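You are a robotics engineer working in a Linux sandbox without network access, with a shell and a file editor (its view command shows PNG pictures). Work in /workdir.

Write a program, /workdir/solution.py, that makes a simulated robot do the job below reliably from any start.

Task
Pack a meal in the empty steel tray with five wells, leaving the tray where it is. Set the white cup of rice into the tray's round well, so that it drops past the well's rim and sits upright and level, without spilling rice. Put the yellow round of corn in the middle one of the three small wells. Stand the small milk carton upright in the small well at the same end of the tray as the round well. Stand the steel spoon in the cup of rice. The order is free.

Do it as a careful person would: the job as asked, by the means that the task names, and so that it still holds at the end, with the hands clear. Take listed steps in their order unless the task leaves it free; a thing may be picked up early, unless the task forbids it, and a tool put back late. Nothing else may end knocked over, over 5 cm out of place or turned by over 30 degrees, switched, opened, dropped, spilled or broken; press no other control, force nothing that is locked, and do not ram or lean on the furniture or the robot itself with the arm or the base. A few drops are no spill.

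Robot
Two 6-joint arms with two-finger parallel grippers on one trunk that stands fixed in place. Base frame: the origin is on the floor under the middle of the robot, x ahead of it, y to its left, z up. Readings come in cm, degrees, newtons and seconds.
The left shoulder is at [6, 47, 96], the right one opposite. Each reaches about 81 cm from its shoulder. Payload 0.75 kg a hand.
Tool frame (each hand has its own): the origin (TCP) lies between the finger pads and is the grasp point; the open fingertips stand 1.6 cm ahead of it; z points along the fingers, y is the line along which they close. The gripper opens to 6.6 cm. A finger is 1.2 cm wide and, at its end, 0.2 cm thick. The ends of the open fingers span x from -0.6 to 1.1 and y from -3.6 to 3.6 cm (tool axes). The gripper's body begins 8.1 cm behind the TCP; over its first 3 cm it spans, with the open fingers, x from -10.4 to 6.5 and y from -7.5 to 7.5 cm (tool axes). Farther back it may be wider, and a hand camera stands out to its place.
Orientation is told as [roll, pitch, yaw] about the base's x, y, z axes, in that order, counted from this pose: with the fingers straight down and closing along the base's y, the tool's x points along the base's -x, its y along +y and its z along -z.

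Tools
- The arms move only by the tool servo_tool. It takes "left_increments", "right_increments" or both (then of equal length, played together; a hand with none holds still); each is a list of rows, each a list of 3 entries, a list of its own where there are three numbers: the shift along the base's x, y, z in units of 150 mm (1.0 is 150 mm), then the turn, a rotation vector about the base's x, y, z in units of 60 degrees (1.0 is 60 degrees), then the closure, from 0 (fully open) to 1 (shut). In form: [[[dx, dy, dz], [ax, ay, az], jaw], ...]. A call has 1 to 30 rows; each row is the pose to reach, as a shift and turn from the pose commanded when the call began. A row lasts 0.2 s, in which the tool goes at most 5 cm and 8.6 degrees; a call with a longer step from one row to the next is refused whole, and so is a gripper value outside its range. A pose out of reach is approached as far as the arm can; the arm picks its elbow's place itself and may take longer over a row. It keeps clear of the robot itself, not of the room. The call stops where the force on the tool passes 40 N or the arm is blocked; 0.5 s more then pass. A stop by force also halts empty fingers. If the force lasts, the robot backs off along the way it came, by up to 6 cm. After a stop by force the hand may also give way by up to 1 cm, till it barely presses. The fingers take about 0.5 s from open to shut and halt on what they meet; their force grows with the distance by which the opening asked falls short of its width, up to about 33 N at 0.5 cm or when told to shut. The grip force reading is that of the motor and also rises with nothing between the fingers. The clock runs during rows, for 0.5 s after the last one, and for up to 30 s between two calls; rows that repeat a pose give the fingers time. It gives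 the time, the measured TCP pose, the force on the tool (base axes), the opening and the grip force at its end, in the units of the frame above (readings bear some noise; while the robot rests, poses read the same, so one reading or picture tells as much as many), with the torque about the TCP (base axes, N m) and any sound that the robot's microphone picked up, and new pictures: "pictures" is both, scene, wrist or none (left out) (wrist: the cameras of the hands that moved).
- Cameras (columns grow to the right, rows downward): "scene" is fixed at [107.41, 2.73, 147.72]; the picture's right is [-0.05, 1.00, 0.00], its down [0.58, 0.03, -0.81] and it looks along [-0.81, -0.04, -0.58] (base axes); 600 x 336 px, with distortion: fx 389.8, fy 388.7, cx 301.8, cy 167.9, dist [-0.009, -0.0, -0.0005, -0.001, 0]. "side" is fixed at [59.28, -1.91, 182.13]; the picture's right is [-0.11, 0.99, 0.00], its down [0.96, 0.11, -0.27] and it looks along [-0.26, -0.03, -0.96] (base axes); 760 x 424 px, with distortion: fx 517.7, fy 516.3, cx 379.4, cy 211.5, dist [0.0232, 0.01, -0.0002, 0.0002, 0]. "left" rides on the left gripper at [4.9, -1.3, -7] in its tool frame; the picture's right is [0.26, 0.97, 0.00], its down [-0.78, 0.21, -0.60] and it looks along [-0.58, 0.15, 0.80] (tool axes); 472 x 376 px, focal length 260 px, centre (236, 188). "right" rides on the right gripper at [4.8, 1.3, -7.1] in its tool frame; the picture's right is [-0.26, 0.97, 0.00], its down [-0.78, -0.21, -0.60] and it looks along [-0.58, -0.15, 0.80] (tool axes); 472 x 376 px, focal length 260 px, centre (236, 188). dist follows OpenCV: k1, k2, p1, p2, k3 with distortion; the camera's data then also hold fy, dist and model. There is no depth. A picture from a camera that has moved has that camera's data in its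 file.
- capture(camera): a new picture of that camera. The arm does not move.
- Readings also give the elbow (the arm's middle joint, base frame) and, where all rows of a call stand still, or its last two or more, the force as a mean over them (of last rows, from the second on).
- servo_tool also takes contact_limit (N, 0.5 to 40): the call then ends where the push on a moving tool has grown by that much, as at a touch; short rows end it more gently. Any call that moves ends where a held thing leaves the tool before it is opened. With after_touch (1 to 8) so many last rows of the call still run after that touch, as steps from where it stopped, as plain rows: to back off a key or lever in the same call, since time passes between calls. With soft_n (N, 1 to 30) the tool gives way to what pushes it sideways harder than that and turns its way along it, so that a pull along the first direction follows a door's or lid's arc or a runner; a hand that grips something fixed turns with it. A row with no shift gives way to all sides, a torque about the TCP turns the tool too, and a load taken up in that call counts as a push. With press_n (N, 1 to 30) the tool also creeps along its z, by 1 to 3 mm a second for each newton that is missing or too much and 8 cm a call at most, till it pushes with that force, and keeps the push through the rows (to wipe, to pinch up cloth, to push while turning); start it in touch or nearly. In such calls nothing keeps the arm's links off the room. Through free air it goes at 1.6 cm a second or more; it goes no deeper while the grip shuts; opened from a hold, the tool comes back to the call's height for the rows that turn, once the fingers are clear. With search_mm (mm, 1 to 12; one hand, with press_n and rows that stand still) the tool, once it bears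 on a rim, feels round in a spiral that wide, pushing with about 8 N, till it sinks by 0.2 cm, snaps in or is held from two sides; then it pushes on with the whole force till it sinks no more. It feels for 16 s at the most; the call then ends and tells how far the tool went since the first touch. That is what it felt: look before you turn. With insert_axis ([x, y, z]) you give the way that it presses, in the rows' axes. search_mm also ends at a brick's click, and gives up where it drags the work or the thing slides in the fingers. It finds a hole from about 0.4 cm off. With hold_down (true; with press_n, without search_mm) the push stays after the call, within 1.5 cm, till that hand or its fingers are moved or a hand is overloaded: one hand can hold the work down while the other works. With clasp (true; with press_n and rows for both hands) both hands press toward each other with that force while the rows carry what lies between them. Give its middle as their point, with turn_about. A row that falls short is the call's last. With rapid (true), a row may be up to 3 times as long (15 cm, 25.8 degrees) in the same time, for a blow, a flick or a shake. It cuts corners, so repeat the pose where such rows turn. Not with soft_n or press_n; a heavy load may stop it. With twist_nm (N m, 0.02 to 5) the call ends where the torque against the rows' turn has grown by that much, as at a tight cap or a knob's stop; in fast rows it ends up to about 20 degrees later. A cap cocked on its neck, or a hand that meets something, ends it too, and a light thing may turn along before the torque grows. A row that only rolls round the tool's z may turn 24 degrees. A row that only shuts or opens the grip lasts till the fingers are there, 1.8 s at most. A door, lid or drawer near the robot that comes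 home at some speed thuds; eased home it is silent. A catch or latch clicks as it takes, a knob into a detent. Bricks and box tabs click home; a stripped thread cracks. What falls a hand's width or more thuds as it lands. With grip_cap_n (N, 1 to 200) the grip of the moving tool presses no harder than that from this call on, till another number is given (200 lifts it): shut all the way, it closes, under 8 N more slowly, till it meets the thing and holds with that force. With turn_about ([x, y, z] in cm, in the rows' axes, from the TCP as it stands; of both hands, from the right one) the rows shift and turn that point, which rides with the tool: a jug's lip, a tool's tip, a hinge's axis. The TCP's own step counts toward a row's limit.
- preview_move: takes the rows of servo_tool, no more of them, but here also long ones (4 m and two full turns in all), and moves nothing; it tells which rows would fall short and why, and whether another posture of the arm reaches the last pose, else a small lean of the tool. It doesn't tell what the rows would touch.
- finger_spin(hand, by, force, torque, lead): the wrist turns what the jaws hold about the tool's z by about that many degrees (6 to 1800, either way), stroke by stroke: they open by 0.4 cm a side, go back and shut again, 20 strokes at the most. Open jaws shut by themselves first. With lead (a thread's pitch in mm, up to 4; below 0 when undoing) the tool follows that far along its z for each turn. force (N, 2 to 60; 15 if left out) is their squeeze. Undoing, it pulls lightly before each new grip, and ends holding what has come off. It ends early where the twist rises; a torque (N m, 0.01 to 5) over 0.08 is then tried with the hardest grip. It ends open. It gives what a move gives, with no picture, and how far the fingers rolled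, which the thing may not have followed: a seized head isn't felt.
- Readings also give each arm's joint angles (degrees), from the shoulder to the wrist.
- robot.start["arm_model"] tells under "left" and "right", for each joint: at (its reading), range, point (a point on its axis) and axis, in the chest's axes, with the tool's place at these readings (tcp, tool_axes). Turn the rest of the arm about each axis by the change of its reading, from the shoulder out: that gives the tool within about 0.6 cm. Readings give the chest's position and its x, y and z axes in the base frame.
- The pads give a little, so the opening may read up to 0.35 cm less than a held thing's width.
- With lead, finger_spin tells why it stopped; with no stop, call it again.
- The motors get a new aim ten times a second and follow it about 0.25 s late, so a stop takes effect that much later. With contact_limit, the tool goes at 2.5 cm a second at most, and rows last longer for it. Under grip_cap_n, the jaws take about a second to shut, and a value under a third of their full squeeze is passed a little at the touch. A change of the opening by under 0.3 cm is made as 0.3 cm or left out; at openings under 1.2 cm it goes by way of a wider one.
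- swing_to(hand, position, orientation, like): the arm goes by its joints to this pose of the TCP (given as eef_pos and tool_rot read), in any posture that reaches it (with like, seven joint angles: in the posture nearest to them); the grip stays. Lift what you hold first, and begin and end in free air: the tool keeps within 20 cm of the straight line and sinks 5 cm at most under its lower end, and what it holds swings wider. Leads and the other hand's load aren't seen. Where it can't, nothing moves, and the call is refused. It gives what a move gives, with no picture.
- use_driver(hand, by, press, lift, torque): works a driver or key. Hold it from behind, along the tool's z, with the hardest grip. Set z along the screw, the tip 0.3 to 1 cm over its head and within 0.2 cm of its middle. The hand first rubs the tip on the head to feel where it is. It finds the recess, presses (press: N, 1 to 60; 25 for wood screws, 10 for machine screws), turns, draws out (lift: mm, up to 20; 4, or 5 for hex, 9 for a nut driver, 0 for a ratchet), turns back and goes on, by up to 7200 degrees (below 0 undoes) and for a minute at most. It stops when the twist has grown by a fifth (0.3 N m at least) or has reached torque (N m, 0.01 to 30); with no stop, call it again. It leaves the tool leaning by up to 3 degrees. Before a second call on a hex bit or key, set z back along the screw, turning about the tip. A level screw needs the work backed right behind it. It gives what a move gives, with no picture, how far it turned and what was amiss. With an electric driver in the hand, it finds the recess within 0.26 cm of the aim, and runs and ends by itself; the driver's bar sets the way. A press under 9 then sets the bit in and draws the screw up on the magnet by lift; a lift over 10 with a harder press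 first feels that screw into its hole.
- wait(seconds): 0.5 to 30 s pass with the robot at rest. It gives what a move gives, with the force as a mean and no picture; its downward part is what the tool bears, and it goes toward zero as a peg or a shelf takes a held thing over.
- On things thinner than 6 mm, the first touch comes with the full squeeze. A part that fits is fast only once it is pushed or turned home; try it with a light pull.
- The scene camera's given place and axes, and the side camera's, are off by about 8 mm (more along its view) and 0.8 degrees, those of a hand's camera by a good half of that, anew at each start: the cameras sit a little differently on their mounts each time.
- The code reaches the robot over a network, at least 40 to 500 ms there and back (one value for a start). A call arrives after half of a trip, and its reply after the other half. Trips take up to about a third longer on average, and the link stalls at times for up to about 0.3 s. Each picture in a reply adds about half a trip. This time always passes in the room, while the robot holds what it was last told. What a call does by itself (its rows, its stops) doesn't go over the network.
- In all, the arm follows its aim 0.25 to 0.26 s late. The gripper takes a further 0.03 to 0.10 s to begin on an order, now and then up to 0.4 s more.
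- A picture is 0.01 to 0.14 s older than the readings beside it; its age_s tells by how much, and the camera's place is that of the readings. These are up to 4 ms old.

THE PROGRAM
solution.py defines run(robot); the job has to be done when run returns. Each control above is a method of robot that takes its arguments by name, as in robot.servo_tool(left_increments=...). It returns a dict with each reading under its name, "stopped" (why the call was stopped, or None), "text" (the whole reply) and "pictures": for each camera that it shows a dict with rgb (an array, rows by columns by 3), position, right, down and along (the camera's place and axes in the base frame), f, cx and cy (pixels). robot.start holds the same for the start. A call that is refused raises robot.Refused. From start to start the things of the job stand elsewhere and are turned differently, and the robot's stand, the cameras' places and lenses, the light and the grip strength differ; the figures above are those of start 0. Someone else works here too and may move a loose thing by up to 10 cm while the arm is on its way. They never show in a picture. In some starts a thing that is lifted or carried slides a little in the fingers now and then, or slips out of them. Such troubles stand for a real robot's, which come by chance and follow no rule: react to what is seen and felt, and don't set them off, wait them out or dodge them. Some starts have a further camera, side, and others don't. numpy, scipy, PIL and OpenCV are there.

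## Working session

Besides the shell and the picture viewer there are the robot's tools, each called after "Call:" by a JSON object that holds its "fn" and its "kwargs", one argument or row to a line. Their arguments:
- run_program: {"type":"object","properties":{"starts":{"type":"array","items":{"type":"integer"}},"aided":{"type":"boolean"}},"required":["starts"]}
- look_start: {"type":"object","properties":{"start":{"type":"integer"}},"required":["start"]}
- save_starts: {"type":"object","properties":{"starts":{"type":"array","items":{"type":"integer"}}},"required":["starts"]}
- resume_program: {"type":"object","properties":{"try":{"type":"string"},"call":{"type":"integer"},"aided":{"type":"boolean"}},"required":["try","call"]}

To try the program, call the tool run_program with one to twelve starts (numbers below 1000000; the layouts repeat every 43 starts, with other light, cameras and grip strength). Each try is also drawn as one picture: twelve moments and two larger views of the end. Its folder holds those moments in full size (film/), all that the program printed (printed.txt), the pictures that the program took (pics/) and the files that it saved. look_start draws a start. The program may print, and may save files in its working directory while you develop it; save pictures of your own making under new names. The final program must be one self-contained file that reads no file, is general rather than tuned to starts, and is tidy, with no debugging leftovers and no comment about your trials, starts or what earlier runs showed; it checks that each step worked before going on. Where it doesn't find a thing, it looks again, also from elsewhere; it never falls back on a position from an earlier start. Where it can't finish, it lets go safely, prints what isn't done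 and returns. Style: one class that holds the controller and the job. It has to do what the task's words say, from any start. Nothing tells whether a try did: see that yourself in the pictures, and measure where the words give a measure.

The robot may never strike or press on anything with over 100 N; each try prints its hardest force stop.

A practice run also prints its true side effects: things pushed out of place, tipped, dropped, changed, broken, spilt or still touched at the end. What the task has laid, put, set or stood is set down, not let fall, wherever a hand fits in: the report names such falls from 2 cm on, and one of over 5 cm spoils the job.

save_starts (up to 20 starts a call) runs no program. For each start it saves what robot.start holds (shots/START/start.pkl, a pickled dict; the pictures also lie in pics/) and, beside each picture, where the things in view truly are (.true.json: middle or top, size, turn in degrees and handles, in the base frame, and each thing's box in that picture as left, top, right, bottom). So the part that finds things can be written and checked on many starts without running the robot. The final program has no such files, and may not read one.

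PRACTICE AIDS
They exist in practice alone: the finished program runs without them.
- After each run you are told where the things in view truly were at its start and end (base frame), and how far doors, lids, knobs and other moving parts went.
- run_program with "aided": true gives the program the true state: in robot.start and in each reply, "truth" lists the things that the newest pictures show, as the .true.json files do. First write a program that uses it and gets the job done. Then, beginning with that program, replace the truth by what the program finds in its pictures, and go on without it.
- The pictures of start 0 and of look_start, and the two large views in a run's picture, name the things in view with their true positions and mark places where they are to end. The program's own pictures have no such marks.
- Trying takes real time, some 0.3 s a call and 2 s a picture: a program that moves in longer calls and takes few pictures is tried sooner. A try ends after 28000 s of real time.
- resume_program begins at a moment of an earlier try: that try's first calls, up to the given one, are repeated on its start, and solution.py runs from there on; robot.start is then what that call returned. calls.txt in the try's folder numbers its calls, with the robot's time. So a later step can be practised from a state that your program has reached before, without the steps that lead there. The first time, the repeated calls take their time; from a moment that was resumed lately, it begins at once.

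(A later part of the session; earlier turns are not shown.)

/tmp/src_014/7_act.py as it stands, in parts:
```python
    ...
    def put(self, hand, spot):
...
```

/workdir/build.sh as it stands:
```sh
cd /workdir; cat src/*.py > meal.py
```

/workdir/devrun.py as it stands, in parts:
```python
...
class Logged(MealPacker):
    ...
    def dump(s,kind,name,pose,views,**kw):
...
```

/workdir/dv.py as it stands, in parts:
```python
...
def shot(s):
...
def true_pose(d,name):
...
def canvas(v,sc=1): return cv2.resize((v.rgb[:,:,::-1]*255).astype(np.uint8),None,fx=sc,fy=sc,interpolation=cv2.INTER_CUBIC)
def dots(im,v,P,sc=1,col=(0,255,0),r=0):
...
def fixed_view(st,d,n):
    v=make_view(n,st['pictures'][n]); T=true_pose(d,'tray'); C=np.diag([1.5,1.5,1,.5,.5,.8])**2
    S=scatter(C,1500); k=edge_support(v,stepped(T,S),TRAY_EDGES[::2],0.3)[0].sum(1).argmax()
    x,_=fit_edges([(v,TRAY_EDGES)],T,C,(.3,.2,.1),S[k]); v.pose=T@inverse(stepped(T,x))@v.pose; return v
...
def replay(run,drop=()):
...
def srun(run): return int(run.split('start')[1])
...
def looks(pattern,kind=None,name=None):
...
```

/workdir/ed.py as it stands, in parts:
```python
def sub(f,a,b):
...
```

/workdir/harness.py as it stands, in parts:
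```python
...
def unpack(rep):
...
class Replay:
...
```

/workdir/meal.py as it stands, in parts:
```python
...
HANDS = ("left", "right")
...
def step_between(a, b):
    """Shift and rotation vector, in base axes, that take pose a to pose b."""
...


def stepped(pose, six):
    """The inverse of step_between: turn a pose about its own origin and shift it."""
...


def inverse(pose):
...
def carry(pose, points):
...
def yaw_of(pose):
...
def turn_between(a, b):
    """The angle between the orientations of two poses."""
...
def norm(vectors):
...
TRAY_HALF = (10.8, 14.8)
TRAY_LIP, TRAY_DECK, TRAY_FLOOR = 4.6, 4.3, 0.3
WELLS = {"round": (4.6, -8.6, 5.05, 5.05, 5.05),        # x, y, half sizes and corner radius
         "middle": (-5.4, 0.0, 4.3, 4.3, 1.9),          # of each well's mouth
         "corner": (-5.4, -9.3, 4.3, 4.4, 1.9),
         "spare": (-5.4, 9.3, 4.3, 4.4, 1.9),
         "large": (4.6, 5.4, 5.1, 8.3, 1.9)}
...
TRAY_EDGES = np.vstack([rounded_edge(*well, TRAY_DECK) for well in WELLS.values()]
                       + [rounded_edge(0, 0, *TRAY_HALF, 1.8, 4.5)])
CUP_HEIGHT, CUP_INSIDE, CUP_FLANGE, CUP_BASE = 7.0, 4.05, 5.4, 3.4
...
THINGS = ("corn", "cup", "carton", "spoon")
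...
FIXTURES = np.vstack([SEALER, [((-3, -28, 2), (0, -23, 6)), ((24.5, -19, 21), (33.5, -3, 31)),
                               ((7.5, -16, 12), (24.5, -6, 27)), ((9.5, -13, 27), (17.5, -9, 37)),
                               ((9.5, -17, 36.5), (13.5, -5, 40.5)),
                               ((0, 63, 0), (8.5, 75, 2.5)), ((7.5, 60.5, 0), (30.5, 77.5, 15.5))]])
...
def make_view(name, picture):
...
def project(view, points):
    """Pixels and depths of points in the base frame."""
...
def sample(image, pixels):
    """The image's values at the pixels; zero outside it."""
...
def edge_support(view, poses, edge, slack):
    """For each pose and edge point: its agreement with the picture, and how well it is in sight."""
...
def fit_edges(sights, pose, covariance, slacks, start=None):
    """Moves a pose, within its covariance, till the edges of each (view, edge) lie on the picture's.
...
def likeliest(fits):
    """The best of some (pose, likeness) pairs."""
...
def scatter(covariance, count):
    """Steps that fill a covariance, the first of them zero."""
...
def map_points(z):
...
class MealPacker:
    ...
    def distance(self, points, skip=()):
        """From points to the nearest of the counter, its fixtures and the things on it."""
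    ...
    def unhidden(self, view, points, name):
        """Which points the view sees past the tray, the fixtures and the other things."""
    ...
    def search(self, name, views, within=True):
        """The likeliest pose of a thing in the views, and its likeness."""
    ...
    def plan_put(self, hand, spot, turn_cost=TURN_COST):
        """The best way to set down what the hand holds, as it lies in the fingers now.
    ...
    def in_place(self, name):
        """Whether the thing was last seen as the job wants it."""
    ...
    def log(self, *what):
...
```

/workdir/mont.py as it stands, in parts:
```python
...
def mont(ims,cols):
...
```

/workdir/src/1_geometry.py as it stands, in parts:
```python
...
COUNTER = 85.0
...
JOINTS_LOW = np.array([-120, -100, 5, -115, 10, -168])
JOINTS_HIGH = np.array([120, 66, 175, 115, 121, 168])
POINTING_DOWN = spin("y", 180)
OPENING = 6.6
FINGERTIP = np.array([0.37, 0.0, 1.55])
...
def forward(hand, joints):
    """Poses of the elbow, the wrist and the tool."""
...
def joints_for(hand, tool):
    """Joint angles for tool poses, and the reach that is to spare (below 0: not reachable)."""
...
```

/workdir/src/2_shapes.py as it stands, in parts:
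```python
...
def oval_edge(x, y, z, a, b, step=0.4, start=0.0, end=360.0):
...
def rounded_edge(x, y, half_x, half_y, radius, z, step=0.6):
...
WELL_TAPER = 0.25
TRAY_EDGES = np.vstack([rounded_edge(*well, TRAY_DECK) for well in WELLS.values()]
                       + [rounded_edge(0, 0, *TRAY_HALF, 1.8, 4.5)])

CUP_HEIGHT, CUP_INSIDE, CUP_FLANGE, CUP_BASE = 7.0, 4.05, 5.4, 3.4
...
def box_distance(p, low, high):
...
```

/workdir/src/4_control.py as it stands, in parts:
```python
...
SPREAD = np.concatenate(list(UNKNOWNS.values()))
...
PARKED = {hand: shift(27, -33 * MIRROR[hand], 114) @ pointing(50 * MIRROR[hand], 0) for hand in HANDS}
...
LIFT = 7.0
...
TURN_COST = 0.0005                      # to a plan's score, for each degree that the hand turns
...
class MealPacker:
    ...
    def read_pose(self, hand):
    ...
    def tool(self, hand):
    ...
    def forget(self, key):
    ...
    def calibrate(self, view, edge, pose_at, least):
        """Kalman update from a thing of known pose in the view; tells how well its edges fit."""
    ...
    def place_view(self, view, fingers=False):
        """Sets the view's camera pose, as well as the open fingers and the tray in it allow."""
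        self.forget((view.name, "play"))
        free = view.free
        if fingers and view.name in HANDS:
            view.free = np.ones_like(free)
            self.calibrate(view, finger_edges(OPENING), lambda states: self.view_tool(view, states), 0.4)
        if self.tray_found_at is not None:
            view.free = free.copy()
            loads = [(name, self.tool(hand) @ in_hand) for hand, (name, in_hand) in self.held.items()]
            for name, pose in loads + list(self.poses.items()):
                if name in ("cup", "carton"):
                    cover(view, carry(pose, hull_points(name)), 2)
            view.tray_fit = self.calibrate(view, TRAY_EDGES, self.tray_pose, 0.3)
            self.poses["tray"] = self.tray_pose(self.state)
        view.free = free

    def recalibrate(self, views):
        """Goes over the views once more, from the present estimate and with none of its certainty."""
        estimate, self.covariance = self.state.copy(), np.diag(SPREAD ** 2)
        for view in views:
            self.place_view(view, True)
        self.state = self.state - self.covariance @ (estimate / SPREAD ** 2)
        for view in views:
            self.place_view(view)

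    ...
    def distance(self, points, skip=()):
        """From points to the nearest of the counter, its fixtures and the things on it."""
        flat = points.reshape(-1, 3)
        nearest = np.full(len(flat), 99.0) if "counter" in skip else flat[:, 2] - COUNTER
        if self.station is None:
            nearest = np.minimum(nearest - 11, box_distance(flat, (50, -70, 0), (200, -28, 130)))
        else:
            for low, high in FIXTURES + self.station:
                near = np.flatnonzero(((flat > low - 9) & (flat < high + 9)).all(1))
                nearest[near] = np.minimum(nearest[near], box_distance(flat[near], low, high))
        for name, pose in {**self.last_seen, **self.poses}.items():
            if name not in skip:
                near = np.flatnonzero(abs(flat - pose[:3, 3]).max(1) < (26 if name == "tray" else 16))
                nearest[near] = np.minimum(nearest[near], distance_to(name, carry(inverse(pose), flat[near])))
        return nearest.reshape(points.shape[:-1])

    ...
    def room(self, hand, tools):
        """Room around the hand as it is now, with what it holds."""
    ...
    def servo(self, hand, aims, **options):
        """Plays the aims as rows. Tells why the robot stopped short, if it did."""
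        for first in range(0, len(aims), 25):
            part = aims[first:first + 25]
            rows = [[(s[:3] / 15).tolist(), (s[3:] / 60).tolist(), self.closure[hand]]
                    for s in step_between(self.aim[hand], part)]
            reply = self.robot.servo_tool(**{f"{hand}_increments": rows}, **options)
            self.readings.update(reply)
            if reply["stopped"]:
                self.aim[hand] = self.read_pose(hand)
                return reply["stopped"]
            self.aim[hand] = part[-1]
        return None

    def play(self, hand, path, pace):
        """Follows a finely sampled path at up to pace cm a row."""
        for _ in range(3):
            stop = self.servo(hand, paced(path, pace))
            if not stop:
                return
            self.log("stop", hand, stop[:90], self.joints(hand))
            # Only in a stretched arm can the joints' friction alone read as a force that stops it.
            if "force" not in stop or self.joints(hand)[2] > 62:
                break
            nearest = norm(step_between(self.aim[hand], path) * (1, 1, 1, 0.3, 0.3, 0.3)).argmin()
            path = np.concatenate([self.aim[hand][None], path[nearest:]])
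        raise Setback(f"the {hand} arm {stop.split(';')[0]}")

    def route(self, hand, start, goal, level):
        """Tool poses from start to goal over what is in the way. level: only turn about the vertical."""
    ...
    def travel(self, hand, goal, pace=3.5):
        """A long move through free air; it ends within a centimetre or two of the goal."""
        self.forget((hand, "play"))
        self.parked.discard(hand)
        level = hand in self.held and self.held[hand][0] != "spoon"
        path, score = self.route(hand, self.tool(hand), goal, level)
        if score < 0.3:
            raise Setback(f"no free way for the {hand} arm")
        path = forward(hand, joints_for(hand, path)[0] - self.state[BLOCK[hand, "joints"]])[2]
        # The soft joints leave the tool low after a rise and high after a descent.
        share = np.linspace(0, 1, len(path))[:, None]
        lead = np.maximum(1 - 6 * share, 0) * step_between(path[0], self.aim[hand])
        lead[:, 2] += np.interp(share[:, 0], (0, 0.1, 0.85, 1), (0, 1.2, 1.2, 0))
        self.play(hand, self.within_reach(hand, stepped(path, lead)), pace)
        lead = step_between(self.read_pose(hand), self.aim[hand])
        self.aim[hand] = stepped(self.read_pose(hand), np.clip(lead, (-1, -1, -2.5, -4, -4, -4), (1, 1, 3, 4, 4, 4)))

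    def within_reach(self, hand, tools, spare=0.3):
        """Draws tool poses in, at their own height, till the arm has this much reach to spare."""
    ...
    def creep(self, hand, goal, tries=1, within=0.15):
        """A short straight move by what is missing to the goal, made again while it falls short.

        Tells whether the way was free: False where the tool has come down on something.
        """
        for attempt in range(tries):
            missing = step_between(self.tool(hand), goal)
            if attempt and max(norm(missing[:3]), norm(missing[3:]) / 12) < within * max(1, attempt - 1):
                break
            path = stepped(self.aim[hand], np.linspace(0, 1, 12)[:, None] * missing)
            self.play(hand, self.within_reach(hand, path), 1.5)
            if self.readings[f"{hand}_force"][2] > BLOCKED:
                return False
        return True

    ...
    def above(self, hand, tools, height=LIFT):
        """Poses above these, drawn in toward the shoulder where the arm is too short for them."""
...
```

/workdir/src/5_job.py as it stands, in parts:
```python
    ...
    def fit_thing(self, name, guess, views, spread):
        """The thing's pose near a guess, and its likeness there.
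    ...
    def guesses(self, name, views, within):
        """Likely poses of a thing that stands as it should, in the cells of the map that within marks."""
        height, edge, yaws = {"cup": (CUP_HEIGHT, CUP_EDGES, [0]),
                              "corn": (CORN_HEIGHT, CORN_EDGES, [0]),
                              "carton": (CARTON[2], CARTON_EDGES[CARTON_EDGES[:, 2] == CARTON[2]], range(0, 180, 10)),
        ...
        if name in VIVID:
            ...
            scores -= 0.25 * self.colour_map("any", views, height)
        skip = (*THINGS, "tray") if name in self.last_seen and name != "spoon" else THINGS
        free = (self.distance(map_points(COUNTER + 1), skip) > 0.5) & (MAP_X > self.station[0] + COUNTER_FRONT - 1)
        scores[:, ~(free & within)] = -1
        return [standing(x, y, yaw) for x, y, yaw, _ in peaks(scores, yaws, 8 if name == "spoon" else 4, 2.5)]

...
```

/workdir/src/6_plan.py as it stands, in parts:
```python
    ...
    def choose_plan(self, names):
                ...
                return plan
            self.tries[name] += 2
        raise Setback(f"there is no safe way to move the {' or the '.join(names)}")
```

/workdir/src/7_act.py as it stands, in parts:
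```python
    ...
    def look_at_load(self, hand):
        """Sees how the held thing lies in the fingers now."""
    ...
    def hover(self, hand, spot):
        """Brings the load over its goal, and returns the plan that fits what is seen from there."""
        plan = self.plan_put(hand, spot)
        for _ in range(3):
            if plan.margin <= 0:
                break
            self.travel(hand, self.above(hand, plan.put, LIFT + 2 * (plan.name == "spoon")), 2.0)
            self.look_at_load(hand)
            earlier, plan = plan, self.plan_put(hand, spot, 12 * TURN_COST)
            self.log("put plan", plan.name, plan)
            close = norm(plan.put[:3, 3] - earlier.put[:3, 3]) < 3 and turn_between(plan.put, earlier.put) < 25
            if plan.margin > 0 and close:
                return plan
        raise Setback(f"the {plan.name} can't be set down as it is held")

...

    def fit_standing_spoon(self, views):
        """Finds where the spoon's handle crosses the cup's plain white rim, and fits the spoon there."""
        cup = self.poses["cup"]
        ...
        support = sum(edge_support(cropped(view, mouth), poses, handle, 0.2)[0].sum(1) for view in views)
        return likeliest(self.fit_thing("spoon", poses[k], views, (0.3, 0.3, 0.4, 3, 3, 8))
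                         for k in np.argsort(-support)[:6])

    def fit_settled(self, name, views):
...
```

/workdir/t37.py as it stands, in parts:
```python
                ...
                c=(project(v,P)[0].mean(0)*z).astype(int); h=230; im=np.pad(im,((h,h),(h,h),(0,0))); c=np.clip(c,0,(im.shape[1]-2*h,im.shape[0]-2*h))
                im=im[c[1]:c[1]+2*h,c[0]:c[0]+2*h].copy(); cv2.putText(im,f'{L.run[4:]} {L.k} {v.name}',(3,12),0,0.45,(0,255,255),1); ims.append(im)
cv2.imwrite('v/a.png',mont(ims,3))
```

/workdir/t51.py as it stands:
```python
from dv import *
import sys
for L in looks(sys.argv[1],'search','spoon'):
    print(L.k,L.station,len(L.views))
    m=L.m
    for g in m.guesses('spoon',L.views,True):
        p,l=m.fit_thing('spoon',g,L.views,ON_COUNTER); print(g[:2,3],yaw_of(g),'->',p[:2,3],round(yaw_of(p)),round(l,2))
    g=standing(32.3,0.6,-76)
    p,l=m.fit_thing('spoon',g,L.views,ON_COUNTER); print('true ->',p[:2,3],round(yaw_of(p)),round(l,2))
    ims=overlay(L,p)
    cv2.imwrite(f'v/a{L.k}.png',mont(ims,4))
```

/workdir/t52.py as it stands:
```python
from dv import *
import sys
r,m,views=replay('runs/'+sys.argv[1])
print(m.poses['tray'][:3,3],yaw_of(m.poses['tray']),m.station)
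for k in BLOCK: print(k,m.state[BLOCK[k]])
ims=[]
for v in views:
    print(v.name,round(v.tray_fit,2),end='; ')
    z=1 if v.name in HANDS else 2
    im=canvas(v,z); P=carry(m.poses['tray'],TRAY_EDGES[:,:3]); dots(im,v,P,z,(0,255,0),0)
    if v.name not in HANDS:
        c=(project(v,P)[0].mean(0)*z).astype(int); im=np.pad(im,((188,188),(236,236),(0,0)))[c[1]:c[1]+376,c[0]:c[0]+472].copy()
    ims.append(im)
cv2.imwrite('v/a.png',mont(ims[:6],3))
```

```bash
cd /workdir; ls shots | tr '\n' ' '; cat > t54.py <<'E'
from dv import *
WE=np.vstack([rounded_edge(*well, TRAY_DECK) for well in WELLS.values()])
def variant(h): return np.vstack([WE,rounded_edge(0,0,TRAY_HALF[0]-h,TRAY_HALF[1]-h,1.8,4.5)])
VAR={'now':TRAY_EDGES,'wells':WE,'+.2':variant(-.2),'-.3':variant(.3)}
def fit(v,T,E):
    G=v.given; A=np.diag((1,1,1,.7,.7,.7))
    cams=stepped(G,np.vstack([np.zeros(6),0.01*np.eye(6)])); slope=step_between(T,G@inverse(cams[1:])@T).T/0.01
    C=slope@A@A@slope.T+np.diag((.3,.3,.01,.01,.01,1))**2
    S=scatter(2*C,4000); sup=edge_support(v,stepped(T,S),E[::2],0.4)[0].mean(1)
    fits=[fit_edges([(v,E)],T,C,(.4,.2,.06,.04),S[k])[0] for k in np.argsort(-sup)[:5]]
    q=edge_support(v,stepped(T,np.array(fits)),E,0.08)[0].mean(1); x=fits[q.argmax()]
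    return -x[:3]@G[:3,2],q.max()
items=[]
for f in sorted(glob.glob('runs/0[12]*/looks.pkl')):
    run=f.split('/')[1]; s=srun(run)
    if s in [i[0] for i in items]: continue
    Ls=pickle.load(open(f,'rb'))
    if Ls: items.append((s,harness.unpack(pickle.load(open(f.replace('looks','log'),'rb'))[0][2])['pictures'],Ls[0]['poses']['tray']))
for s in sorted(int(x) for x in os.listdir('shots') if x.isdigit()):
    if s in [i[0] for i in items]: continue
    st,d=shot(s); items.append((s,st['pictures'],true_pose(d,'tray')))
for n in ('side','scene'):
    R=[]
    for s,pics,T in items:
        if n not in pics: continue
        v=make_view(n,pics[n]); r=[fit(v,T,E) for E in VAR.values()]; R.append(r)
        if abs(np.array(r)[:,0]).max()>3.2: print(n,s,np.array(r).T.ravel())
    R=np.array(R); print(n,len(R),list(VAR),'mean',R[:,:,0].mean(0),'sd',R[:,:,0].std(0),'q',R[:,:,1].mean(0))
E
time python t54.py
```

```text
0 1 10 11 12 13 14 15 16 17 18 19 2 20 21 22 23 24 25 26 27 28 29 3 30 31 32 4 5 6 7 8 9 side 20 [-1.77 -1.03 -2.3  -3.24  0.64  0.79  0.6   0.62]
side 48 ['now', 'wells', '+.2', '-.3'] mean [-1.18 -0.04 -1.98 -0.72] sd [0.7  0.57 0.76 1.01] q [0.69 0.76 0.65 0.66]
scene 10 [-1.06  3.29 -1.6   0.11  0.68  0.58  0.66  0.66]
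scene 12 [2.27 3.22 1.43 3.24 0.57 0.51 0.54 0.6 ]
scene 23 [-2.82  0.26 -3.47 -1.75  0.61  0.57  0.58  0.62]
scene 26 [-0.95  3.58 -1.57  0.2   0.58  0.52  0.57  0.57]
scene 54 ['now', 'wells', '+.2', '-.3'] mean [-0.8   0.83 -1.48  0.33] sd [1.09 1.21 1.07 1.1 ] q [0.58 0.55 0.57 0.58]
real	1m42.232s
user	1m34.184s
sys	0m9.377s
```

```bash
cd /workdir; python - <<'E'
import pickle,numpy as np
from meal import *
np.set_printoptions(precision=1,suppress=True,linewidth=170)
L=pickle.load(open('runs/028_start96/log.pkl','rb'))
print([k for k in L[4][2]])
for k in list(range(0,30))+[58,59,60,61]:
    n,kw,r=L[k]
    if n=='capture' : continue
    h='left' if 'left_increments' in kw else 'right'
    print(k,n,h,len(kw.get(h+'_increments',[])),r[h+'_eef_pos'],r[h+'_tool_rot'],r[h+'_joint angles'],'SHORT' if 'out of reach' in r['text'] else '', np.array(kw[h+'_increments'][-1][0])*15 if kw else '')
print([j['range'] for j in L[0][2]['arm_model']['right']['joints']] if 'joints' in L[0][2]['arm_model']['right'] else L[0][2]['arm_model']['right'])
E
```

```text
['stopped', 'text', 't', 'left_eef_pos', 'left_tool_rot', 'left_force', 'left_ft_torque', 'left_grip_width', 'left_grasp_force', 'left_joint angles', 'left_elbow', 'right_eef_pos', 'right_tool_rot', 'right_force', 'right_ft_torque', 'right_grip_width', 'right_grasp_force', 'right_joint angles', 'right_elbow', 'right hand out of reach, approached as far as the arm can', "right joints allow a turn about the tool's z of", 'chest position', 'chest axes', 'pictures']
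0 start right 0 [39.22, -35.51, 110.73] [-0.3, 0.6, 0.1] [19.1, -0.4, 0.0, 81.5, -0.1, 99.6, 19.0]  
1 servo_tool left 3 [28.82, 3.82, 110.54] [0.7, 0.3, 0.0] [62.2, 36.0, 0.0, 26.7, 0.0, 118.1, 62.1]  [0. 0. 0.]
2 servo_tool left 13 [27.11, 32.94, 114.63] [-1.7, 0.9, -50.0] [32.6, -16.9, 0.0, 91.2, 1.4, 107.2, -17.0]  [-1.8 29.2  3.4]
3 servo_tool right 3 [39.2, -35.46, 110.72] [-0.3, 0.5, 0.2] [19.3, -0.4, 0.0, 81.6, -0.1, 99.5, 19.0]  [0. 0. 0.]
4 servo_tool right 18 [37.9, -35.87, 122.47] [-0.2, 0.1, 0.2] [19.3, 6.7, 0.0, 48.0, -0.1, 125.6, 19.0] SHORT [-12.2   2.5   3.3]
9 servo_tool left 16 [49.78, -0.01, 104.54] [41.6, 2.0, -118.2] [52.3, 35.3, 0.0, 50.1, -20.4, 57.8, -61.5]  [ 22.9 -33.4  -9.6]
11 servo_tool left 5 [49.13, -0.99, 103.37] [41.6, 1.4, -119.2] [53.1, 35.7, 0.0, 51.6, -20.3, 55.7, -60.8]  [-0.7 -0.8 -0.7]
13 servo_tool left 14 [33.23, 8.38, 107.28] [-5.5, 29.5, 179.9] [66.7, 16.3, 0.0, 70.9, -29.3, 86.3, -111.7]  [-16.    9.8   4.3]
15 servo_tool left 7 [36.99, 17.54, 110.64] [-31.3, 37.3, 170.2] [63.3, 12.8, 0.0, 76.7, -47.0, 96.7, -118.8]  [3.9 9.3 3. ]
17 servo_tool left 23 [26.77, 33.89, 114.23] [0.1, 3.2, -48.5] [33.1, -17.5, 0.0, 92.4, -1.0, 108.1, -15.8]  [-10.4  16.    2.7]
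18 servo_tool right 16 [37.97, -35.89, 122.55] [-0.2, 0.1, 0.1] [19.3, 7.0, 0.0, 47.4, -0.2, 125.9, 19.0] SHORT [14.9 17.1 -9. ]
20 servo_tool right 20 [37.98, -35.91, 122.56] [-0.2, 0.1, 0.1] [19.2, 7.0, 0.0, 47.4, -0.2, 125.9, 18.9] SHORT [ 16.2   6.2 -11.5]
22 servo_tool right 13 [37.92, -35.93, 122.56] [-0.3, 0.3, 0.1] [19.2, 7.0, 0.0, 47.4, -0.2, 126.1, 18.9] SHORT [ -6.3  23.4 -12.7]
24 servo_tool right 14 [37.95, -35.98, 122.57] [-0.4, 0.2, 0.1] [19.2, 7.0, 0.0, 47.4, -0.4, 126.0, 18.9] SHORT [ 6.5  8.9 -6.7]
26 servo_tool right 12 [38.11, -36.11, 122.56] [-0.6, -0.2, -0.3] [19.1, 7.0, 0.0, 47.4, -0.7, 125.8, 18.9] SHORT [-12.7   1.8  -6.1]
27 servo_tool left 25 [49.64, 19.53, 97.59] [-2.7, 29.6, 113.3] [25.8, 16.7, 0.0, 89.0, 21.7, 51.4, 129.5]  [ 23.8 -14.6 -16.5]
28 servo_tool left 3 [50.84, 19.29, 96.58] [-1.0, 31.1, 119.2] [25.5, 18.5, 0.0, 88.8, 22.5, 48.2, 133.5]  [ 0.8 -0.2 -1.6]
58 servo_tool left 2 [26.75, 33.97, 114.01] [0.5, 2.7, -47.7] [33.1, -18.1, 0.0, 93.4, -1.3, 107.2, -15.0]  [-0.  0. -1.]
59 servo_tool right 25 [37.95, -36.14, 122.89] [-0.5, -0.6, -0.2] [19.2, 6.8, 0.0, 46.9, -0.9, 126.0, 18.9] SHORT [  8.7  25.8 -17.2]
60 servo_tool right 10 [38.48, -25.09, 115.21] [-22.0, -6.6, 49.6] [44.7, 1.6, 0.0, 73.4, -21.5, 96.0, -7.6]  [ 0.4 10.9 -7.1]
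{'at': [19.15, -0.42, 0.0, 81.53, -0.06, 99.57, 18.98], 'range': [[-175.0, 175.0], [-104.0, 70.0], [0.0, 0.0], [2.0, 178.0], [-175.0, 175.0], [-105.0, 126.0], [-175.0, 175.0]], 'point': [[6.0, -47.0, -4.81], [6.0, -47.0, 0.0], [6.0, -47.0, 0.0], [11.42, -45.12, 30.04], [30.08, -38.64, 33.14], [39.42, -35.4, 34.68], [39.3, -35.45, 24.21]], 'axis': [[0.0, 0.0, 1.0], [-0.328, 0.9447, 0.0], [0.0, 0.0, 0.0], [-0.328, 0.9447, 0.0], [0.9333, 0.324, 0.1546], [-0.3278, 0.9447, -0.0011], [-0.0108, -0.0049, -0.9999]], 'slides': [False, False, False, False, False, False, False], 'tcp': [39.21, -35.5, 14.71], 'tool_axes': [[-0.9999, -0.002, 0.01], [-0.002, 1.0, -0.0049], [-0.01, -0.0049, -0.9999]]}
```

```bash
cd /workdir; cat ed.py; cat > /tmp/e1.py <<'E'
from ed import sub
sub('1_geometry.py','''JOINTS_HIGH = np.array([120, 66, 175, 115, 121, 168])
''','''JOINTS_HIGH = np.array([120, 66, 175, 115, 121, 168])
JOINTS_END = np.array([173, 68, 176, 173, 123, 173])     # just short of the end stops
''')
sub('4_control.py','''            if reply["stopped"]:
                self.aim[hand] = self.read_pose(hand)
                return reply["stopped"]
''','''            if reply["stopped"] or "out of reach" in reply["text"]:
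                self.aim[hand] = self.read_pose(hand)
                return reply["stopped"] or "fell short of its aim"
''')
sub('4_control.py','''        """Follows a finely sampled path at up to pace cm a row."""
''','''        """Follows a finely sampled path, as far as the arm can, at up to pace cm a row."""
        path = forward(hand, np.minimum(joints_for(hand, self.within_reach(hand, path))[0], JOINTS_END))[2]
''')
sub('4_control.py','''self.play(hand, self.within_reach(hand, stepped(path, lead)), pace)''','''self.play(hand, stepped(path, lead), pace)''')
sub('4_control.py','''            path = stepped(self.aim[hand], np.linspace(0, 1, 12)[:, None] * missing)
            self.play(hand, self.within_reach(hand, path), 1.5)
''','''            self.play(hand, stepped(self.aim[hand], np.linspace(0, 1, 12)[:, None] * missing), 1.5)
''')
sub('2_shapes.py','''TRAY_EDGES = np.vstack([rounded_edge(*well, TRAY_DECK) for well in WELLS.values()]
                       + [rounded_edge(0, 0, *TRAY_HALF, 1.8, 4.5)])
''','''WELL_EDGES = np.vstack([rounded_edge(*well, TRAY_DECK) for well in WELLS.values()])
TRAY_EDGES = np.vstack([WELL_EDGES, rounded_edge(0, 0, *TRAY_HALF, 1.8, 4.5)])
''')
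sub('4_control.py','''            view.tray_fit = self.calibrate(view, TRAY_EDGES, self.tray_pose, 0.3)
''','''            # From high above, the counter's glare can wash out the tray's outline.
            edge = WELL_EDGES if view.name == "side" else TRAY_EDGES
            view.tray_fit = self.calibrate(view, edge, self.tray_pose, 0.3)
''')
sub('4_control.py','''        """Goes over the views once more, from the present estimate and with none of its certainty."""
        estimate, self.covariance = self.state.copy(), np.diag(SPREAD ** 2)
''','''        """Goes over the views once more, from the arms' present estimate and with none of its certainty."""
        for name in self.fixed_cameras:
            self.forget(name)
        estimate, self.covariance = self.state.copy(), np.diag(SPREAD ** 2)
''')
E
python /tmp/e1.py 2>&1 || PYTHONPATH=. python /tmp/e1.py; sh build.sh; python t52.py 028_start115
python - <<'E'
from dv import *
r=harness.Replay('runs/028_start96'); m=MealPacker(r)
h='right'; s=m.tool(h)
for k,height in enumerate([0]+list(114+np.array([0,2,4,7,10,15,21]))): pass
p,sc=m.route(h,s,PARKED[h],False); print(sc,p[::6,:3,3],m.room(h,p)[::6],joints_for(h,p)[1][::6])
E
```

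```text
def sub(f,a,b):
    s=open('/workdir/src/'+f).read(); assert s.count(a)==1,(f,a,s.count(a)); open('/workdir/src/'+f,'w').write(s.replace(a,b))
[58.01  8.63 85.  ] -178.42898498893902 [ 51. -25.  85.]
tray [-0.24  0.38 -0.    0.   -0.    1.57]
scene [-0.16  0.64  1.72 -0.37 -0.84 -0.34]
side [ 0.33 -0.04 -0.24  0.29  0.49  0.13]
('left', 'joints') [-1.28  0.46 -1.04  1.48  1.44 -0.4 ]
('right', 'joints') [ 0.26  0.58 -1.09 -0.11 -1.18 -1.15]
('left', 'mount') [-0.17 -0.02  0.46  0.24  0.32  0.08]
('right', 'mount') [-0.22 -0.2   0.04 -0.11 -0.04  0.74]
('left', 'play') [-0.01  0.05  0.02  0.07 -0.01 -0.02]
('right', 'play') [0. 0. 0. 0. 0. 0.]
('scene', 'play') [-0.    0.    0.01 -0.   -0.   -0.  ]
('side', 'play') [ 0.02 -0.    0.    0.   -0.01  0.  ]
scene 0.51; side 0.71; left 0.68; right 0.69; left 0.61; left 0.77; left 0.67; left 0.83; right 0.73; right 0.7; right 0.0; right 0.0; 1.2492217141996207 [[ 39.22 -35.51 110.73]
 [ 37.92 -35.96 122.1 ]
 [ 36.83 -35.79 124.  ]
 [ 35.52 -35.43 124.  ]
 [ 34.21 -35.06 124.  ]
 [ 32.9  -34.69 124.  ]
 [ 31.59 -34.31 124.  ]
 [ 30.28 -33.94 124.  ]
 [ 28.97 -33.57 124.  ]
 [ 27.66 -33.19 124.  ]
 [ 27.   -33.   121.14]] [ 0.02  2.84  4.97  5.62  6.52  7.63  8.95 10.44 12.09 13.89 14.28] [ 5.34 -1.01 -2.24 -1.94 -1.7  -1.52 -1.38 -1.28 -1.2  -1.14  0.49]
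```

```bash
cd /workdir; cat > t55.py <<'E'
from dv import *
sts={s:shot(s)[0] for s in range(33)}
for f in sorted(glob.glob('runs/0[12]*/log.pkl')):
    s=srun(f.split('/')[1])
    if s not in sts: sts[s]=harness.unpack(pickle.load(open(f,'rb'))[0][2])
for s,st in sts.items():
    m=MealPacker(Record(start=st)); o=f'{s:4d} {s%43:2d}'; show=False
    for h in HANDS:
        p,sc=m.route(h,m.tool(h),PARKED[h],False); o+=f' {np.round(st[h+"_eef_pos"])} sc{sc:.1f} top{p[:,2,3].max():.0f} sp{joints_for(h,p)[1].min():.1f}'
        show|=sc<2.9 or abs(st[h+'_eef_pos'][0]-26.5)>6
    if show: print(o)
print(len(sts))
E
python t55.py
```

```text
   5  5 [ 40.  47. 114.] sc3.0 top114 sp4.0 [ 31. -29. 114.] sc3.0 top114 sp4.1
   8  8 [ 29.   4. 111.] sc3.0 top114 sp0.6 [ 33. -25. 111.] sc3.0 top114 sp4.1
  10 10 [ 29.   3. 111.] sc3.0 top114 sp-0.2 [ 33. -25. 111.] sc3.0 top114 sp4.1
  17 17 [ 28.   6. 111.] sc3.0 top114 sp1.6 [ 36. -28. 111.] sc3.0 top114 sp4.1
  22 22 [ 40.  47. 110.] sc3.0 top114 sp4.1 [ 29. -20. 111.] sc3.0 top114 sp4.1
  23 23 [ 28.   6. 111.] sc3.0 top114 sp1.8 [ 34. -25. 111.] sc3.0 top114 sp4.1
  24 24 [ 28.   6. 111.] sc3.0 top114 sp2.2 [ 34. -24. 111.] sc3.0 top114 sp4.1
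  25 25 [ 40.  47. 110.] sc3.0 top114 sp4.1 [ 36. -33. 111.] sc3.0 top114 sp4.1
  47  4 [ 29.   5. 111.] sc3.0 top114 sp1.3 [ 34. -24. 111.] sc3.0 top114 sp4.1
  48  5 [ 29.   3. 110.] sc3.0 top114 sp-0.2 [ 37. -32. 111.] sc2.6 top121 sp-0.3
  51  8 [ 40.  47. 110.] sc3.0 top114 sp4.1 [ 30. -18. 111.] sc3.0 top114 sp4.1
  96 10 [ 29.   4. 111.] sc3.0 top114 sp0.1 [ 39. -36. 111.] sc1.2 top124 sp-2.5
54
```

```bash
cd /workdir; cat > e.py <<'E'
from ed import sub
sub('4_control.py','''        if self.station is None:
            nearest = np.minimum(nearest - 11, box_distance(flat, (50, -70, 0), (200, -28, 130)))
        else:
            for low, high in FIXTURES + self.station:
                near = np.flatnonzero(((flat > low - 9) & (flat < high + 9)).all(1))
                nearest[near] = np.minimum(nearest[near], box_distance(flat[near], low, high))
''','''        for low, high in () if self.station is None else FIXTURES + self.station:
            near = np.flatnonzero(((flat > low - 9) & (flat < high + 9)).all(1))
            nearest[near] = np.minimum(nearest[near], box_distance(flat[near], low, high))
''')
sub('7_act.py','''            self.travel(hand, self.above(hand, plan.put, LIFT + 2 * (plan.name == "spoon")), 2.0)
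            self.look_at_load(hand)
            earlier, plan = plan, self.plan_put(hand, spot, 12 * TURN_COST)
            self.log("put plan", plan.name, plan)
            close = norm(plan.put[:3, 3] - earlier.put[:3, 3]) < 3 and turn_between(plan.put, earlier.put) < 25
            if plan.margin > 0 and close:
                return plan
''','''            self.travel(hand, self.above(hand, plan.put, height), 2.0)
            self.look_at_load(hand)
            plan = self.plan_put(hand, spot, 12 * TURN_COST)
            self.log("put plan", plan.name, plan)
            over = self.above(hand, plan.put, height)
            missing = step_between(self.tool(hand), over)
            if plan.margin > 0 and norm(missing[:3]) < 4 and norm(missing[3:]) < 25:
                self.creep(hand, over)
                return plan
''')
sub('7_act.py','''        plan = self.plan_put(hand, spot)
        for _ in range(3):
''','''        plan = self.plan_put(hand, spot)
        height = LIFT + 2 * (plan.name == "spoon")
        for _ in range(3):
''')
E
python e.py; sh build.sh; python t55.py | head -3
cat > t56.py <<'E'
from dv import *
import sys
# standing spoon check on views with and without a spoon in the cup
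out=[]
for L in looks('0[12]*','settled'):
    if L.name not in ('spoon','carton'): continue
    out.append((L.run,L.k,L.name))
import collections
print(len(out),collections.Counter(o[2] for o in out))
E
ls /tmp/looks | wc -l; ls runs/*/looks.pkl | wc -l; grep -h "believe spoon\|doubt spoon" runs/0[12]*/out.txt | awk '{for(i=1;i<=NF;i++) if($i ~ /^t[0-9]+$/ && i>5){t=substr($i,2); if(t>40) print $(i+1)}}' | sort | tr '\n' ' '
```

```text
   5  5 [ 40.  47. 114.] sc3.0 top114 sp4.0 [ 31. -29. 114.] sc3.0 top114 sp4.1
   8  8 [ 29.   4. 111.] sc3.0 top114 sp0.6 [ 33. -25. 111.] sc3.0 top114 sp4.1
  10 10 [ 29.   3. 111.] sc3.0 top114 sp-0.2 [ 33. -25. 111.] sc3.0 top114 sp4.1
24
27
0.29 0.32 0.32 0.33 0.37 0.38 0.39 0.40 0.41 0.42 0.42 0.42 0.44 0.45 0.46 0.46 0.46 0.46 0.47 0.49 0.51 0.52 0.55 0.59 0.61 TRUE TRUE TRUE TRUE TRUE TRUE TRUE TRUE TRUE TRUE TRUE TRUE TRUE TRUE TRUE TRUE TRUE 
```

```bash
cd /workdir; cat > t56.py <<'E'
from dv import *
from scipy.ndimage import median_filter
import sys
def ring(m,views,r=4.75):
    cup=m.poses['cup']; pts=carry(cup,oval_edge(0,0,CUP_HEIGHT,r,r,0.1)[:,:3]); out=[]
    for v in views:
        px=project(v,pts)[0]; g=sample(v.rgb.mean(2),px); ok=(sample(v.free,px)>0.9)&m.unhidden(v,pts,'cup')
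        base=median_filter(g,51,mode='wrap'); d=abs(g-base)/(base+0.05)
        ok=np.convolve(np.tile(~ok,3),np.ones(9),'same')[len(ok):2*len(ok)]==0
        out.append((v.name,(d*ok).max(),ok.mean(),int((d*ok).argmax()*360/len(d))))
    return out
D=[]
last={}
for L in looks('0[12]*','settled'):
    if L.name=='cup' and 'cup' in L.poses:
        L.m.poses['cup']=L.pose; last[L.run,L.k]=L
    if L.name=='spoon' and (L.run,L.k) in last: last[L.run,L.k].spoon=L.pose
for (run,k),L in last.items():
    if not L.m.in_place('cup'): continue
    r=ring(L.m,L.views); pos=hasattr(L,'spoon')
    D.append((pos,run,k,r))
pickle.dump(D,open('/tmp/ring.pkl','wb'))
for pos in (True,False):
    print('POS' if pos else 'NEG')
    for p,run,k,r in sorted([d for d in D if d[0]==pos],key=lambda d:max(x[1] for x in d[3]),reverse=not pos)[:16]:
        print(run,k,' '.join(f'{n} {a:.2f} ({s:.1f},{az})' for n,a,s,az in r))
print(sum(d[0] for d in D),len(D))
E
time python t56.py
```

```text
POS
028_start96 204 right 0.02 (1.0,300) scene 0.01 (1.0,353) side 0.02 (1.0,271)
017_start24 176 right 0.05 (0.5,211) scene 0.01 (1.0,288) side 0.05 (0.8,138)
017_start10 238 right 0.02 (0.6,231) scene 0.02 (1.0,167) side 0.09 (1.0,14)
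018_start28 135 left 0.31 (0.8,183) scene 0.02 (0.5,225)
015_start11 152 right 0.42 (0.9,352) scene 0.41 (1.0,43) side 0.42 (0.5,345)
016_start19 198 right 0.27 (0.8,258) scene 0.31 (1.0,216) side 0.44 (1.0,259)
017_start26 157 right 0.44 (1.0,350) scene 0.35 (1.0,53) side 0.43 (0.8,341)
028_start105 163 right 0.20 (0.8,262) scene 0.14 (1.0,212) side 0.45 (1.0,263)
028_start112 165 right 0.43 (1.0,339) scene 0.46 (1.0,304) side 0.43 (0.7,333)
028_start99 169 right 0.45 (1.0,21) scene 0.02 (1.0,170) side 0.46 (1.0,14)
018_start29 192 left 0.47 (1.0,33) scene 0.23 (1.0,73)
017_start23 169 right 0.46 (1.0,240) scene 0.45 (1.0,170) side 0.47 (0.4,242)
017_start18 243 right 0.47 (1.0,108) scene 0.33 (1.0,119) side 0.02 (0.2,302)
027_start54 171 right 0.43 (1.0,352) scene 0.39 (1.0,14) side 0.48 (0.7,349)
018_start0 178 left 0.32 (0.8,193) scene 0.49 (1.0,183)
015_start3 182 left 0.49 (1.0,274) scene 0.39 (1.0,259) side 0.40 (0.9,262)
NEG
018_start30 113 left 0.91 (1.0,230) scene 0.53 (1.0,332)
015_start12 120 left 0.05 (0.6,114) scene 0.21 (1.0,124) side 0.01 (1.0,79)
028_start92 140 left 0.03 (0.8,178) scene 0.06 (0.3,343) side 0.15 (1.0,260)
015_start12 89 right 0.03 (1.0,207) scene 0.15 (1.0,123) side 0.00 (0.9,86)
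015_start14 118 left 0.04 (0.7,189) scene 0.13 (0.9,228) side 0.02 (1.0,160)
015_start14 87 right 0.03 (1.0,218) scene 0.12 (1.0,229) side 0.01 (0.5,83)
017_start25 162 right 0.04 (1.0,103) scene 0.09 (1.0,245) side 0.03 (0.9,117)
016_start20 195 left 0.02 (0.7,169) scene 0.01 (1.0,217) side 0.09 (1.0,1)
019_start47 114 right 0.01 (1.0,315) scene 0.09 (1.0,241) side 0.01 (0.9,343)
028_start115 183 left 0.02 (1.0,224) scene 0.08 (1.0,82) side 0.00 (0.0,0)
017_start25 129 right 0.02 (1.0,138) scene 0.08 (1.0,239) side 0.02 (1.0,295)
015_start10 227 right 0.02 (1.0,233) scene 0.03 (1.0,235) side 0.07 (0.4,20)
026_start67 210 right 0.03 (0.6,140) scene 0.02 (1.0,86) side 0.07 (1.0,286)
028_start92 97 right 0.02 (0.8,140) scene 0.04 (1.0,345) side 0.07 (0.8,306)
015_start10 192 right 0.03 (1.0,118) scene 0.04 (1.0,236) side 0.07 (0.3,18)
026_start67 179 right 0.01 (0.7,211) scene 0.02 (1.0,48) side 0.07 (1.0,286)
50 150
real	0m59.650s
user	0m57.439s
sys	0m3.809s
```

```bash
cd /workdir; cat > t57.py <<'E'
from dv import *
import sys
ims=[]
for a in sys.argv[1:]:
    run,k=a.split(':')
    for L in looks(run,'settled','cup'):
        if L.k==int(k):
            for v in L.views:
                z=2 if v.name in HANDS else 4
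                im=canvas(v,z); P=carry(L.pose,oval_edge(0,0,7,4.75,4.75,1)[:,:3]); f=sample(v.free,project(v,P)[0])>0.5
                dots(im,v,P[f],z,(0,255,0),1)
                c=(project(v,P)[0].mean(0)*z).astype(int); h=160; im=np.pad(im,((h,h),(h,h),(0,0))); c=np.clip(c,0,(im.shape[1]-2*h,im.shape[0]-2*h))
                im=im[c[1]:c[1]+2*h,c[0]:c[0]+2*h].copy(); cv2.putText(im,f'{L.run[4:]} {L.k} {v.name}',(3,12),0,0.45,(0,255,255),1); ims.append(im)
cv2.imwrite('v/a.png',mont(ims,4))
E
python t57.py 017_start24:176 017_start10:238 018_start30:113 015_start12:120; grep -h "spoon" runs/017_start24/out.txt runs/017_start10/out.txt | grep "^\[176\|^\[238"; tail -n 3 runs/017_start24/out.txt runs/017_start10/out.txt; grep "^\[113" runs/018_start30/out.txt
```

```text
[176 t354] believe spoon [36.74  5.93 85.31] y89 t0 TRUE d[ 0.44 -0.07  0.11] y88 t3 0.61
[176 t354] plan spoon right m1.00 pick[36.62  0.33 86.32] t30 put[ 61.03 -18.31  98.26] t80 e0.0 
[238 t494] believe spoon [36.83  0.62 85.39] y92 t0 TRUE d[0.33 0.32 0.19] y90 t3 0.51
[238 t494] plan spoon right m1.00 pick[36.95 -3.47 86.39] t30 put[ 65.75 -10.81  96.85] t80 e0.0 
==> runs/017_start24/out.txt <==
[210 t434] believe spoon [ 62.5  -17.    93.87] y60 t72 TRUE d[-0.   -0.8   0.77] y58 t113 0.42
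The meal is packed.
cpu 53 t 441.9

==> runs/017_start10/out.txt <==
[272 t561] believe spoon [ 67.66 -11.52  92.54] y9 t123 TRUE d[ 0.36 -0.42 -0.26] y10 t119 0.39
The meal is packed.
cpu 77 t 570.5
[113 t236] believe corn [53.68  3.91 87.12] y53 t0 TRUE d[ 0.28 -0.19  0.02] y30 t0 0.65
[113 t236] doubt cup [61.59 14.5  88.22] y0 t0 TRUE d[17.49 42.1  -0.28] y-152 t0 0.25
[113 t236] believe carton [62.96  4.66 89.95] y158 t0 TRUE d[ 0.36 -0.34 -0.15] y158 t0 0.60
```

View /workdir/v/a.png

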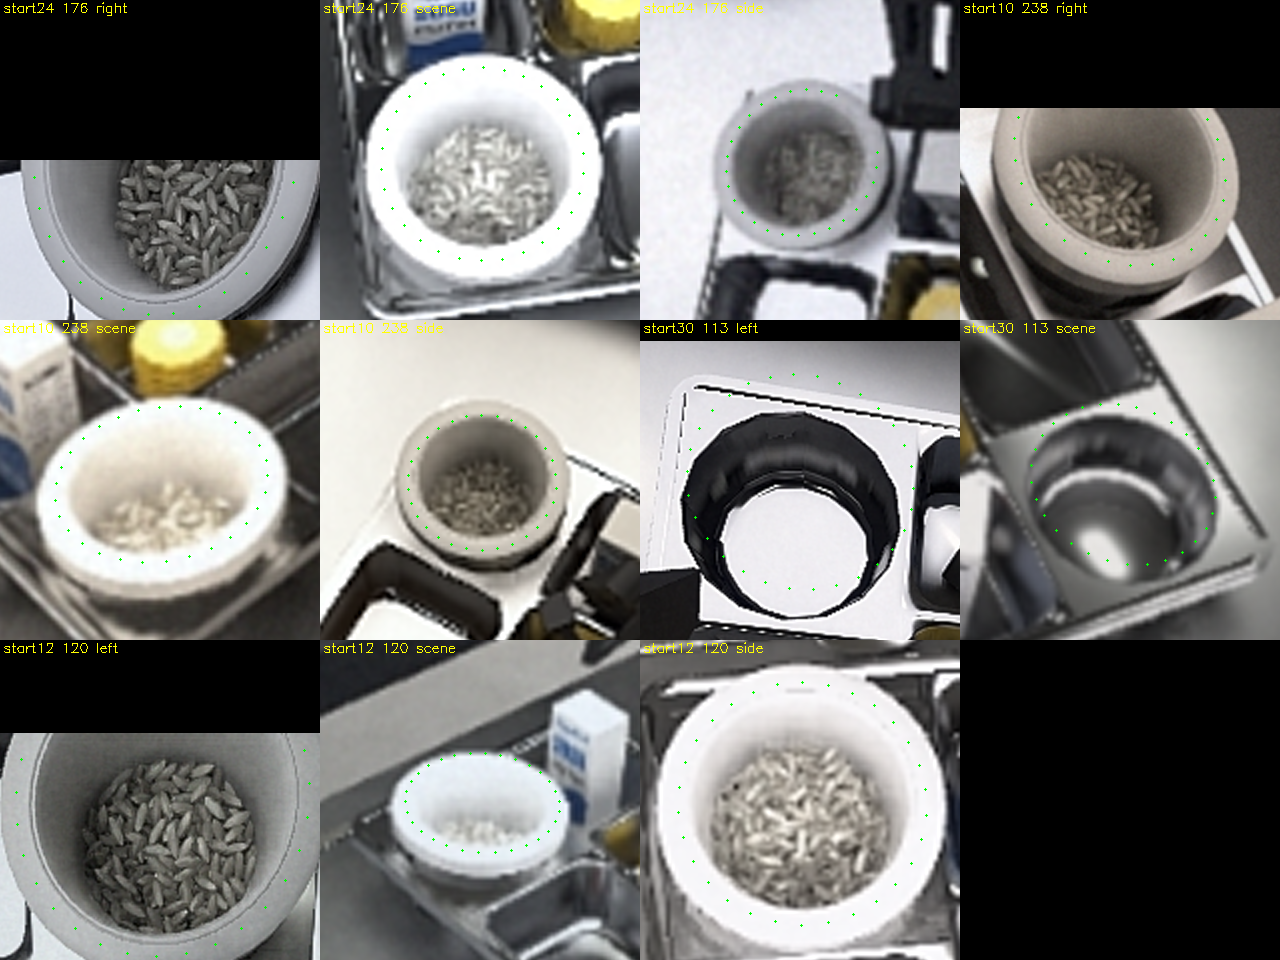

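```bash
cd /workdir; sed -n 1,40p src/1_geometry.py; cat > e.py <<'E'
from ed import sub
sub('7_act.py','''    def fit_standing_spoon(self, views):
''','''    def rim_break(self, view):
        """By what share the brightness of the cup's plain rim is broken at most, as by a handle across it."""
        ring = carry(self.poses["cup"], oval_edge(0, 0, CUP_HEIGHT, 4.75, 4.75, 0.1)[:, :3])
        pixels = project(view, ring)[0]
        brightness = sample(view.rgb.mean(2), pixels)
        usual = median_filter(brightness, 51, mode="wrap")
        clear = minimum_filter((sample(view.free, pixels) > 0.9) & self.unhidden(view, ring, "cup"), 9, mode="wrap")
        return (clear * abs(brightness - usual) / (usual + 0.05)).max()

    def fit_standing_spoon(self, views):
''')
sub('7_act.py','''        return likeliest(self.fit_thing("spoon", poses[k], views, (0.3, 0.3, 0.4, 3, 3, 8))
                         for k in np.argsort(-support)[:6])
''','''        pose, likeness = likeliest(self.fit_thing("spoon", poses[k], views, (0.3, 0.3, 0.4, 3, 3, 8))
                                   for k in np.argsort(-support)[:6])
        return pose, likeness * np.interp(max(map(self.rim_break, views)), (0.1, 0.3), (0.5, 1.3))
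''')
sub('5_job.py','''        skip = (*THINGS, "tray") if name in self.last_seen and name != "spoon" else THINGS
        free = (self.distance(map_points(COUNTER + 1), skip) > 0.5) & (MAP_X > self.station[0] + COUNTER_FRONT - 1)
''','''        skip = ("counter", *THINGS) + ("tray",) * (name in self.last_seen and name != "spoon")
        free = (self.distance(map_points(COUNTER), skip) > 0.5) & (MAP_X > self.station[0] + COUNTER_FRONT - 2)
''')
sub('6_plan.py','''            self.tries[name] += 2
        raise Setback''','''            self.tries[name] += 2
        for name in names:
            self.last_seen[name] = self.poses.pop(name)
        raise Setback''')
E
python e.py
```

```text
"""Packs a meal: cup of rice, corn and milk carton into their wells, the spoon into the cup.

Lengths are in cm, angles in degrees, poses are 4x4 matrices in the base frame.
Things are found by fitting their known shapes to the edges and colours of the pictures.
Every picture of the tray also calibrates the cameras and the arms' joint readings.
"""
from contextlib import contextmanager, suppress
from types import SimpleNamespace as Record

import cv2
import numpy as np
from scipy.spatial.transform import Rotation

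HANDS = ("left", "right")
COUNTER = 85.0


# ---------------------------------------------------------------- poses

def shift(x=0.0, y=0.0, z=0.0):
    xyz = np.stack(np.broadcast_arrays(x, y, z), -1)
    pose = np.tile(np.eye(4), xyz.shape[:-1] + (1, 1))
    pose[..., :3, 3] = xyz
    return pose


def spin(axis, angle):
    angle = np.radians(angle)
    i, j = {"x": (1, 2), "y": (2, 0), "z": (0, 1)}[axis]
    pose = np.tile(np.eye(4), np.shape(angle) + (1, 1))
    pose[..., i, i] = pose[..., j, j] = np.cos(angle)
    pose[..., j, i] = np.sin(angle)
    pose[..., i, j] = -np.sin(angle)
    return pose


def pose_of(six):
    """Pose from a shift and a rotation vector."""
    six = np.asarray(six, float)
    pose = shift(*np.moveaxis(six[..., :3], -1, 0))
```

```bash
cd /workdir; cat > e.py <<'E'
from ed import sub
sub('1_geometry.py','''from scipy.spatial''','''from scipy.ndimage import median_filter, minimum_filter
from scipy.spatial''')
E
python e.py; sh build.sh; cat solution.py; cat > t58.py <<'E'
from dv import *
for run in ('028_start96','028_start99','028_start105','028_start112','018_start28'):
    for L in looks(run,'settled','spoon'):
        print(run,L.k,L.m.fit_standing_spoon(L.views)[1])
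E
python t58.py; python t51.py 028_start115 | head -12; python - <<'E'
from dv import *
r,m,views=replay('runs/028_start115')
for n in THINGS: p,l=m.search(n,views); print(n,p[:3,3],yaw_of(p),l)
E
cp meal.py /tmp/meal_029.py
```

```text
import sys; sys.path.insert(0,'/workdir')
import harness, devrun
def run(robot): harness.record(robot,devrun.job)
028_start96 204 0.15033198936224046
028_start99 169 0.602880827147015
028_start105 163 0.3131251502253664
028_start112 165 0.6356820958591584
018_start28 135 0.6758864491516771
28 [ 53. -27.  85.] 12
[46.75  2.75] -84.00000000000003 -> [47.64  2.66] -93 0.21
[46.75  6.  ] -80.00000000000003 -> [47.82  6.24] -90 0.21
[46.5 11. ] -87.99999999999999 -> [47.5 10.9] -92 0.23
[46.   8.5] -76.00000000000001 -> [46.92  8.04] -85 0.2
[30.25  0.5 ] -76.00000000000001 -> [30.24  0.4 ] -77 0.24
[46.    0.25] 84.0 -> [46.79  0.88] 86 0.16
[33.    1.25] -80.00000000000003 -> [32.65  1.03] -76 0.31
[41.75 39.75] 8.0 -> [41.77 41.58] -4 0.28
true -> [32.64  1.02] -76 0.31
53 [ 51. -26.  85.] 12
[46.5  6. ] -80.00000000000003 -> [47.72  6.17] -90 0.21
corn [49.82 30.21 84.94] -1.1531964546520004 0.6037635924067255
cup [ 39.31 -19.68  85.04] -0.06680459681366181 0.5966745304282592
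carton [39.14 21.44 84.99] 90.34266235034157 0.4223045438714019
spoon [32.62  1.09 85.02] -75.73778563708929 0.40297864774249975
```

```bash
cd /workdir; python - <<'E'
from ed import sub
sub('7_act.py','(0.1, 0.3), (0.5, 1.3))','(0.1, 0.3), (0.5, 1.5))')
E
sh build.sh; cp meal.py /tmp/meal_029.py
```

```text
(no output)
```

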